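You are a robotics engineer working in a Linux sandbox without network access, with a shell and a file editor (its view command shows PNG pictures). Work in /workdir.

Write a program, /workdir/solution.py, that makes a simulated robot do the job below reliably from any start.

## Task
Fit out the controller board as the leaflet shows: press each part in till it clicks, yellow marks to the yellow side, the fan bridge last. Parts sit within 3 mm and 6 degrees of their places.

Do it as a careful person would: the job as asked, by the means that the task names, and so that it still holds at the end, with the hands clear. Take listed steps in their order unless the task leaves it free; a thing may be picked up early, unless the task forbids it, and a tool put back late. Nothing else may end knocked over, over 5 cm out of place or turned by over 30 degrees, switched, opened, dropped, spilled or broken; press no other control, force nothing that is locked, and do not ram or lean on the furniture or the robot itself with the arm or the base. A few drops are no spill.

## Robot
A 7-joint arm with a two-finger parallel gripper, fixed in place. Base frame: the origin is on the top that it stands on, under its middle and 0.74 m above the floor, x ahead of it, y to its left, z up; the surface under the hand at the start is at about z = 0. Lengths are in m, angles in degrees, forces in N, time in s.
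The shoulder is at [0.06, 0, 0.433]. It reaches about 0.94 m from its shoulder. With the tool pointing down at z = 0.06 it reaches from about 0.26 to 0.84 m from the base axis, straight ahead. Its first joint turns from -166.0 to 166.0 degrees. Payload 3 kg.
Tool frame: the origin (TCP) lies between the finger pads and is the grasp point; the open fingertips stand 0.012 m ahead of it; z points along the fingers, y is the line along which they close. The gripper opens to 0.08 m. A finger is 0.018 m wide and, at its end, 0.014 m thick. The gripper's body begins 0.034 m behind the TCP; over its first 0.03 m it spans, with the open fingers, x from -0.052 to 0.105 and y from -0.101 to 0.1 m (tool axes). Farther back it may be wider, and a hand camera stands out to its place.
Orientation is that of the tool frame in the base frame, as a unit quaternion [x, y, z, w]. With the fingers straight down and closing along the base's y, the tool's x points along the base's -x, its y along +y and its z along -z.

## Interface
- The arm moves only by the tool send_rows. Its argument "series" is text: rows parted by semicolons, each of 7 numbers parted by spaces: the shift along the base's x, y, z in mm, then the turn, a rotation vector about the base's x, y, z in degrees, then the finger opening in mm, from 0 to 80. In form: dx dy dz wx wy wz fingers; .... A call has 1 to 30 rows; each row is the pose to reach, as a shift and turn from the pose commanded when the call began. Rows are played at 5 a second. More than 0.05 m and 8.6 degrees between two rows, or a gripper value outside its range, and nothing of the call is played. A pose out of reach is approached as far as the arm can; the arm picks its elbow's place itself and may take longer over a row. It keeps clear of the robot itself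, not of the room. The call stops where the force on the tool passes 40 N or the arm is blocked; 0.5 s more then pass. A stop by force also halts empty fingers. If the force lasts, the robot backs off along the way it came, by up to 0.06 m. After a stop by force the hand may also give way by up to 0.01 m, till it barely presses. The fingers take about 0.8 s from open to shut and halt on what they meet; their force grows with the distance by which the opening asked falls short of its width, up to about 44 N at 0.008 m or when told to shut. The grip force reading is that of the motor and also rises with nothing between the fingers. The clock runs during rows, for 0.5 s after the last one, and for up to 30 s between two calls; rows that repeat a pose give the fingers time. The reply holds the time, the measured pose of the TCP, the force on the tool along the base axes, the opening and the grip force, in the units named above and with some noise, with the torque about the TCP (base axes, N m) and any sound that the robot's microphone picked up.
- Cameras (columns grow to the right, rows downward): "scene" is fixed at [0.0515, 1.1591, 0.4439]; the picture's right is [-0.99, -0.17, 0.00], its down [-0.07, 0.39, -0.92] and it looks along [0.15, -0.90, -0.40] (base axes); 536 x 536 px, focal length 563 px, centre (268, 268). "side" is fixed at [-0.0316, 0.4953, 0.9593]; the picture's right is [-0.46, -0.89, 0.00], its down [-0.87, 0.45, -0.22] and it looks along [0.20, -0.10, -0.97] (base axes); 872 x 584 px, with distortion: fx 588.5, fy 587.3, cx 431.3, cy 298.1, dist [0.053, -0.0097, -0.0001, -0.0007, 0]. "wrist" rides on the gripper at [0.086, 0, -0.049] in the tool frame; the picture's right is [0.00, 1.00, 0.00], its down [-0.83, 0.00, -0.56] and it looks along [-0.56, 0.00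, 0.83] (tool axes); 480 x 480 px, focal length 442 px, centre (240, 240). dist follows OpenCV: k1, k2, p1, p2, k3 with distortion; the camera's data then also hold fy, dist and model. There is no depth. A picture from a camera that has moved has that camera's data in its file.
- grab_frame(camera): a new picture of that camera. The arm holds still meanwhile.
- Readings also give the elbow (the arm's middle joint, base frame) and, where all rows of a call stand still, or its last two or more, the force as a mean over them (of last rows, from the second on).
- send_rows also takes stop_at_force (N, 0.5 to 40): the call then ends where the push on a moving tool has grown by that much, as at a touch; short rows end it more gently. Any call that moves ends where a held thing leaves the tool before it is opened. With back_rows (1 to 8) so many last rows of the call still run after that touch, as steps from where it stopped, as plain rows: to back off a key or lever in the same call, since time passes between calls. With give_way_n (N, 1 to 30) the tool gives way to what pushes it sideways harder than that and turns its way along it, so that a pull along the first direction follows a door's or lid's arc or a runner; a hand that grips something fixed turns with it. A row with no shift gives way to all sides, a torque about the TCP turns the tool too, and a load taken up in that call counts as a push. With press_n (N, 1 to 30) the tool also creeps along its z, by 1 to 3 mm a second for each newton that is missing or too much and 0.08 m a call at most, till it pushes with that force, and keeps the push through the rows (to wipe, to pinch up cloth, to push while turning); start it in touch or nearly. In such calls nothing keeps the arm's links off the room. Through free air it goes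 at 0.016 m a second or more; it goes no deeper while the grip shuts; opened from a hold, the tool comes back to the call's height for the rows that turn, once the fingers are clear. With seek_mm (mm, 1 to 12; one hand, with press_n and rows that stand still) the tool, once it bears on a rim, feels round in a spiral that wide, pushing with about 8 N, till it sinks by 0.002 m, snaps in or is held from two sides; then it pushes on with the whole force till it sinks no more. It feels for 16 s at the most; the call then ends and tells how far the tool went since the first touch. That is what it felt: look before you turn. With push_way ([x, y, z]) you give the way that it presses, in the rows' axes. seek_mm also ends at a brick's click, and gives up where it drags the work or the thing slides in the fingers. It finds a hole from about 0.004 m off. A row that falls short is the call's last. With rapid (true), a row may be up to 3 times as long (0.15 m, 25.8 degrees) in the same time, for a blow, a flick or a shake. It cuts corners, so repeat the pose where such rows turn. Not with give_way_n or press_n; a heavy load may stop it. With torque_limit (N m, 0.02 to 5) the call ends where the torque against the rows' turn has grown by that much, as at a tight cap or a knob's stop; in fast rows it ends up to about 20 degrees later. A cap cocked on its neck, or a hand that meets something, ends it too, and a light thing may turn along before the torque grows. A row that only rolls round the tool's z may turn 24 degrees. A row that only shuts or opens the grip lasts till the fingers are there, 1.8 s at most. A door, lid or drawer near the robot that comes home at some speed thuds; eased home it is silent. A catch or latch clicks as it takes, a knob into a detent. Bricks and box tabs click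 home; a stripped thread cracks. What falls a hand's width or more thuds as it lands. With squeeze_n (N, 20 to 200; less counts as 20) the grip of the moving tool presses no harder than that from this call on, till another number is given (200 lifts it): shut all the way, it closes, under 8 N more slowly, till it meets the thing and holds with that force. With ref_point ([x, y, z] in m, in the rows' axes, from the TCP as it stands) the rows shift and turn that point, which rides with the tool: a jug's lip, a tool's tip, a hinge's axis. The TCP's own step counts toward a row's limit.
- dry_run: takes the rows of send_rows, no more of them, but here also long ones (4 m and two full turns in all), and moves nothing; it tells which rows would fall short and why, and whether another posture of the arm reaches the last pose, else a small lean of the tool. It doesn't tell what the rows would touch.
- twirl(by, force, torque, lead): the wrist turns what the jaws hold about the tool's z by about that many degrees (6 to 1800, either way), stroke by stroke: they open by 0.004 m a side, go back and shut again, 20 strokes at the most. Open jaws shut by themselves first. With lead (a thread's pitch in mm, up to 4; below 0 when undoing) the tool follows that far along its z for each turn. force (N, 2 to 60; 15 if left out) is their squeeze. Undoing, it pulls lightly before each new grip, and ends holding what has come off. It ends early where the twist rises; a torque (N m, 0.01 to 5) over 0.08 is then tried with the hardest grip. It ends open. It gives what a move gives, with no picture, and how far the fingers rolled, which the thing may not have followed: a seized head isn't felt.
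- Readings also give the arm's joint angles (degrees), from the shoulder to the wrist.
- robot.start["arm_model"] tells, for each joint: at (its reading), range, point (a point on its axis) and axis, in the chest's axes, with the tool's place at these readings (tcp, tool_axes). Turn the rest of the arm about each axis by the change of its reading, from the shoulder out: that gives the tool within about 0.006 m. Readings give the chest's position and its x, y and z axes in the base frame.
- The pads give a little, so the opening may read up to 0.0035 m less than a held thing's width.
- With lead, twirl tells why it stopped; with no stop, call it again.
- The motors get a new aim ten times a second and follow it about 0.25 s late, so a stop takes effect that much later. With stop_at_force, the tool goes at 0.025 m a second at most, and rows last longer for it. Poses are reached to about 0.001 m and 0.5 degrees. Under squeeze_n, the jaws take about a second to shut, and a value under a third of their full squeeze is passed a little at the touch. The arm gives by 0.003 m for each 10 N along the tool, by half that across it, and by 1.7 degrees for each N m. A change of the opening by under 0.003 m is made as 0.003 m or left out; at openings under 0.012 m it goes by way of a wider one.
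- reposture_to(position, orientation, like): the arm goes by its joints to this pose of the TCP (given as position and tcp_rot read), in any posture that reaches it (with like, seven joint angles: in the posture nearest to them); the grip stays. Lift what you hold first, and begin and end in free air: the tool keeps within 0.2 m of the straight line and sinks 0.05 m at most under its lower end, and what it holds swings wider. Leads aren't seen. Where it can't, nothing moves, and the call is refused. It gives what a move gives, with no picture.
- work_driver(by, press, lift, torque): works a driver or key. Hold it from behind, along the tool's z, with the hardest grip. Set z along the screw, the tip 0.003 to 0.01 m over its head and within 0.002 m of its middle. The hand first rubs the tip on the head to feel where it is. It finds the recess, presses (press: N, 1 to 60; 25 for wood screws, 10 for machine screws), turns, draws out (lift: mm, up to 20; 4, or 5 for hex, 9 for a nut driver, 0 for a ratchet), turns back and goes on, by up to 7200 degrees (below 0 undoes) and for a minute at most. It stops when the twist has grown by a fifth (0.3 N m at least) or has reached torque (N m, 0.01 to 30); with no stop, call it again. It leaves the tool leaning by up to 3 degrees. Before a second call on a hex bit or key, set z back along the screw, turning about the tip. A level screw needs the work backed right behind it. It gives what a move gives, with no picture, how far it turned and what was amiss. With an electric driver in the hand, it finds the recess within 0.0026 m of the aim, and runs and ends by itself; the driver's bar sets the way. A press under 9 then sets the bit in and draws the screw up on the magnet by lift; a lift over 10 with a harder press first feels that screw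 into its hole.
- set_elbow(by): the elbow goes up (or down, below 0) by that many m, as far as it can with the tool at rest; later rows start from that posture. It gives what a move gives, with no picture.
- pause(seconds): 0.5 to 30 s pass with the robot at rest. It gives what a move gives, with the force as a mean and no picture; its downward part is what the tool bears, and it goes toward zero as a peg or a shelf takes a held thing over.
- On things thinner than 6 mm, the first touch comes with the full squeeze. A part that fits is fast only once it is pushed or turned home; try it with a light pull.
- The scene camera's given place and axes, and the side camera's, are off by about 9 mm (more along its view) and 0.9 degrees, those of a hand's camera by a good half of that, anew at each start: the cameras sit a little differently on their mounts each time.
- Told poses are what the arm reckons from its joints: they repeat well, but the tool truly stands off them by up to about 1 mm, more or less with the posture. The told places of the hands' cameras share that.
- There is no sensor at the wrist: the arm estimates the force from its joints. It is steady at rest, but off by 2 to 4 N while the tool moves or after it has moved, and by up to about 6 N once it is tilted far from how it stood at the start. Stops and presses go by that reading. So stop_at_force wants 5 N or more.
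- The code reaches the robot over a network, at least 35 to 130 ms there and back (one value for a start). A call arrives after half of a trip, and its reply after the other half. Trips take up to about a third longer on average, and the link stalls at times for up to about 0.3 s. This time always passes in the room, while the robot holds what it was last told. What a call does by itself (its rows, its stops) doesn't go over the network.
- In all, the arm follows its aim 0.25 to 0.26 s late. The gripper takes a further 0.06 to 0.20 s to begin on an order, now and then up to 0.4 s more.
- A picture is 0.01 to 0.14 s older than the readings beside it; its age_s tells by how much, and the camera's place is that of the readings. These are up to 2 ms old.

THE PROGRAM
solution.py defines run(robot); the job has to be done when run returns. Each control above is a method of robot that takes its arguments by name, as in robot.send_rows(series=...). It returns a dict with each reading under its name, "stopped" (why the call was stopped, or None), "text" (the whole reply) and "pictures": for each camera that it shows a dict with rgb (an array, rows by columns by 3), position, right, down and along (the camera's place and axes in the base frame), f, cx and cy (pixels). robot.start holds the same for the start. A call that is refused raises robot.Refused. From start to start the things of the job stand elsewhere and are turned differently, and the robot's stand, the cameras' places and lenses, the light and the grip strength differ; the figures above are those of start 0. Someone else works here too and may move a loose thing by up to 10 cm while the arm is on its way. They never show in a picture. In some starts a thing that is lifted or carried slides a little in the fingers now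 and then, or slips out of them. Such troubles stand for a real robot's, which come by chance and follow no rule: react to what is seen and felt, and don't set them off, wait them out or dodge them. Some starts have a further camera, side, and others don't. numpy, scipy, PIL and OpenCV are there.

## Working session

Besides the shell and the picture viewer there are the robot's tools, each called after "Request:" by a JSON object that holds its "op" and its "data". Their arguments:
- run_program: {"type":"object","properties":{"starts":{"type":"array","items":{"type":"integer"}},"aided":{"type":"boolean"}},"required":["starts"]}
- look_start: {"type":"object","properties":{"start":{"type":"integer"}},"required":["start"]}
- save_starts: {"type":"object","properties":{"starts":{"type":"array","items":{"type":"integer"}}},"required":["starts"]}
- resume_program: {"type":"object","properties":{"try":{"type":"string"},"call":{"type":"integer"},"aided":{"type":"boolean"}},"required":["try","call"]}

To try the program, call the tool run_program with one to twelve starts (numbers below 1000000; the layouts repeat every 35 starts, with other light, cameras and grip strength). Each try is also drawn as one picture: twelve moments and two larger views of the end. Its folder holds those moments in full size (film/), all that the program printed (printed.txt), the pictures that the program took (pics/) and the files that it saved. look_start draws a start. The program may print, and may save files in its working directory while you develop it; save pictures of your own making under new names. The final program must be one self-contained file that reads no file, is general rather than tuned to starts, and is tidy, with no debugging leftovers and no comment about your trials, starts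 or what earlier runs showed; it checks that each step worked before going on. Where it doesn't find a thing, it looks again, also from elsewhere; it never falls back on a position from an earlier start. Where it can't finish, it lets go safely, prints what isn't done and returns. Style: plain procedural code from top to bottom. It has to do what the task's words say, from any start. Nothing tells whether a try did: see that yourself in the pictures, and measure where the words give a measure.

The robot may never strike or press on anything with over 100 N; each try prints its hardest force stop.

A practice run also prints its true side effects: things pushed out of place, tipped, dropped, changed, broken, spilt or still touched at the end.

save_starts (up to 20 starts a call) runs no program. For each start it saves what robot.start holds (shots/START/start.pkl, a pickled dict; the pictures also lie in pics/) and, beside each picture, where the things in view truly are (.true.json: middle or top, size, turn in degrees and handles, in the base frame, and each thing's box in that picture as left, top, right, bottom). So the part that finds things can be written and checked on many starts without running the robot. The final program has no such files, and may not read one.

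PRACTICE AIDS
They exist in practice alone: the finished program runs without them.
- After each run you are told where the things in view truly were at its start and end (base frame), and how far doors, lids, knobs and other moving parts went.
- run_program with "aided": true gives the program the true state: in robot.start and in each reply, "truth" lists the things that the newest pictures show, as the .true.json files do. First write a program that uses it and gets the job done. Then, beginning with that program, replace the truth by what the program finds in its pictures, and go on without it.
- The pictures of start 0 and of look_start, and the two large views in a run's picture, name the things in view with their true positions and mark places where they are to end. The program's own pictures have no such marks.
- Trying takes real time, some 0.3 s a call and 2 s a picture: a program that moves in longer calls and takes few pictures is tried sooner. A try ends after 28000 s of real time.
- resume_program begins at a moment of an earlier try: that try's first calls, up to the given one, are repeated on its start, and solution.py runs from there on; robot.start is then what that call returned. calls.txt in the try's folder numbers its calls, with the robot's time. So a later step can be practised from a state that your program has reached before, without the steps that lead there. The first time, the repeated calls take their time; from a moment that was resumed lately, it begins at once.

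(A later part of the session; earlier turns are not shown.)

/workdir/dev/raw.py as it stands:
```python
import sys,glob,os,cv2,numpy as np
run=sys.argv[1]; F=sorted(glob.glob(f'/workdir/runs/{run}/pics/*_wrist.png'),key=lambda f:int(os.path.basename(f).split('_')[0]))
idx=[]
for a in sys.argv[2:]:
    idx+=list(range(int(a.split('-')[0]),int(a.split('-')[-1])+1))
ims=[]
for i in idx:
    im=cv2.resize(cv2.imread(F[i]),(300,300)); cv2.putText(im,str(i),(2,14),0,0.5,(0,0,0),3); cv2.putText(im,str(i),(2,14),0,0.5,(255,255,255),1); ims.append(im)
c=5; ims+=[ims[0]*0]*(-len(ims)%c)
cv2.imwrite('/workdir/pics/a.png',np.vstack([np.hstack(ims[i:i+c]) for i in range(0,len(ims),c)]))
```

View /workdir/runs/056_start330/film.png

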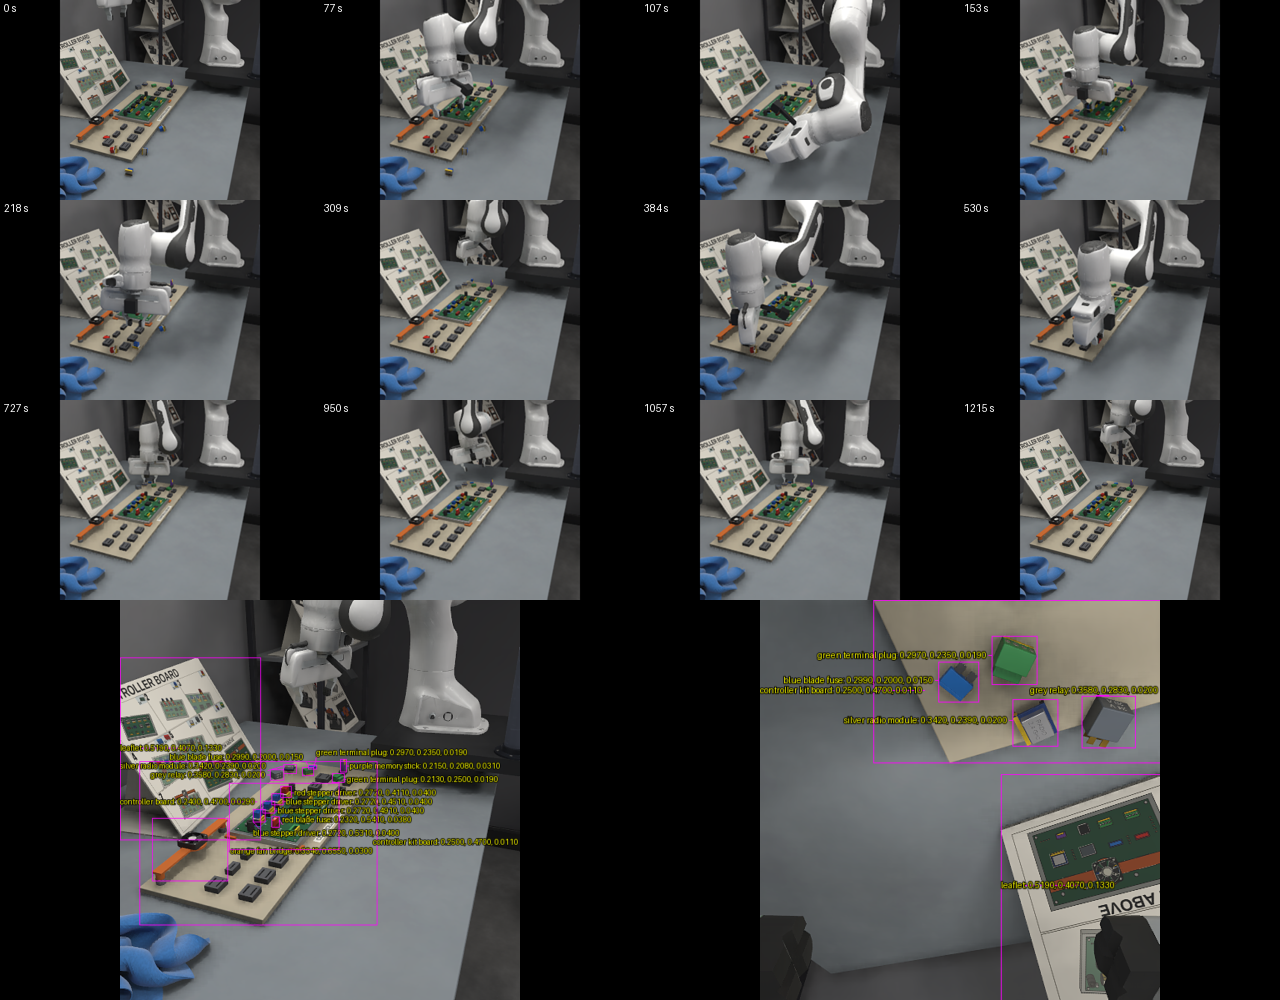

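```bash
cd /workdir; python dev/raw.py 056_start330 50-79; grep grab runs/056_start330/calls.txt | awk '{printf "%d:%s ", NR,$2}'
```

```text
1:14.0 2:16.6 3:20.1 4:21.8 5:23.5 6:25.1 7:27.0 8:32.5 9:36.9 10:40.7 11:44.8 12:78.6 13:80.9 14:92.5 15:107.3 16:117.3 17:120.5 18:128.8 19:142.0 20:171.6 21:174.7 22:183.0 23:198.0 24:208.7 25:211.8 26:219.1 27:235.2 28:266.3 29:270.2 30:278.0 31:295.9 32:306.3 33:310.1 34:324.9 35:340.8 36:366.0 37:369.6 38:384.4 39:409.6 40:412.8 41:423.2 42:443.7 43:456.9 44:458.9 45:467.2 46:486.1 47:519.5 48:541.9 49:545.1 50:552.1 51:566.9 52:582.0 53:585.4 54:590.5 55:604.3 56:630.9 57:632.8 58:646.1 59:671.6 60:675.2 61:685.0 62:708.4 63:712.1 64:722.1 65:745.0 66:748.7 67:756.6 68:779.2 69:783.0 70:788.9 71:812.2 72:815.8 73:821.8 74:845.0 75:848.6 76:859.4 77:882.1 78:885.6 79:893.3 80:918.1 81:921.7 82:928.6 83:953.0 84:956.6 85:968.4 86:991.5 87:995.6 88:1006.5 89:1030.1 90:1033.8 91:1040.9 92:1063.7 93:1067.3 94:1074.9 95:1095.8 96:1099.4 97:1105.3 98:1127.5 99:1131.1 100:1142.1 101:1162.5 102:1169.0 103:1179.0 104:1201.9 105:1205.6 
```

View /workdir/pics/a.png

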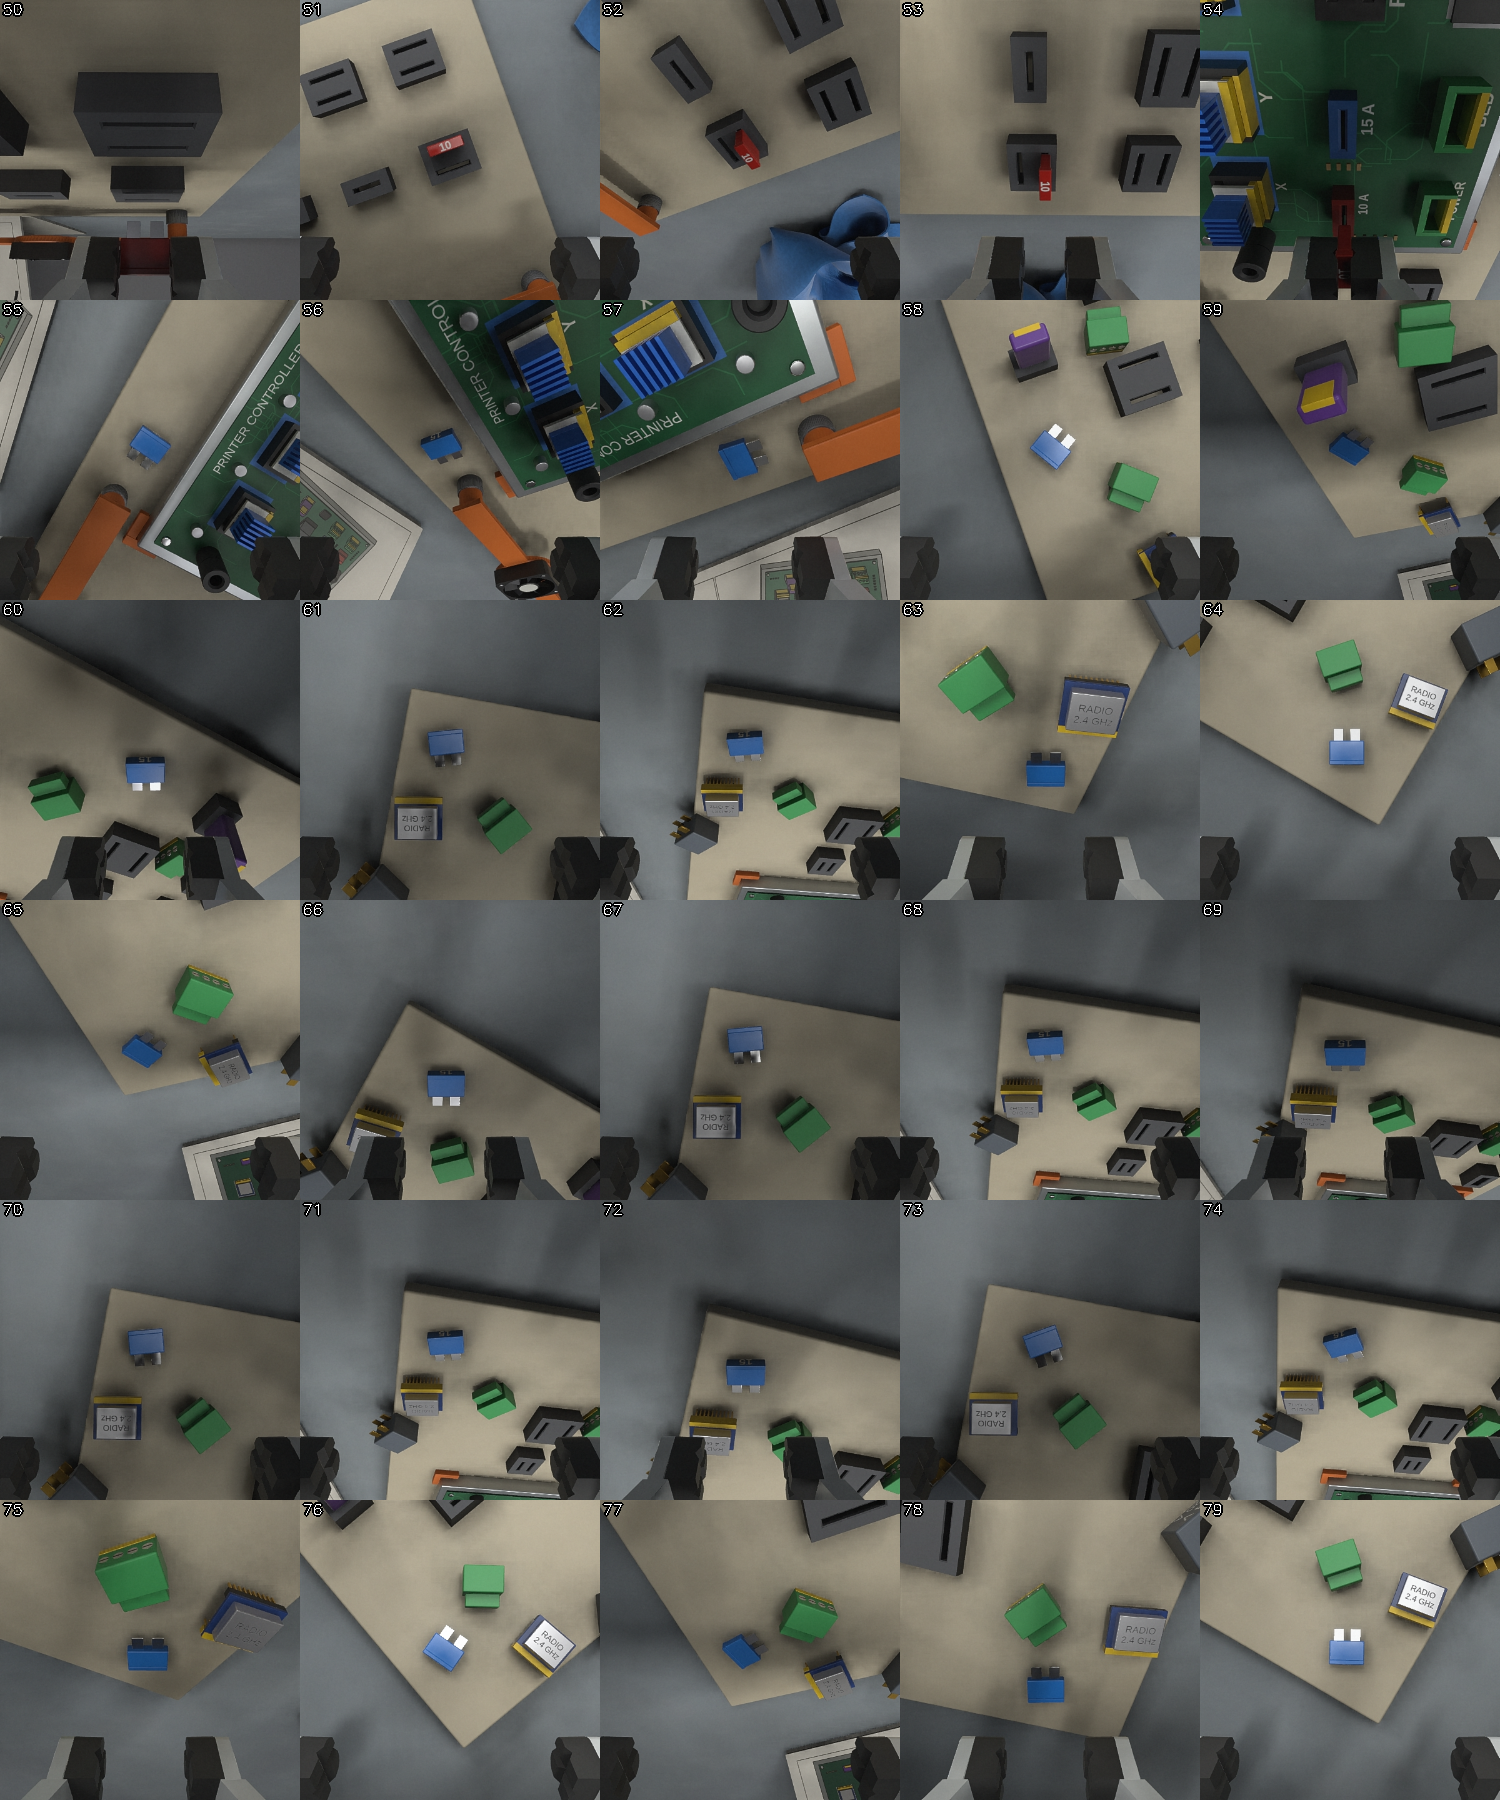

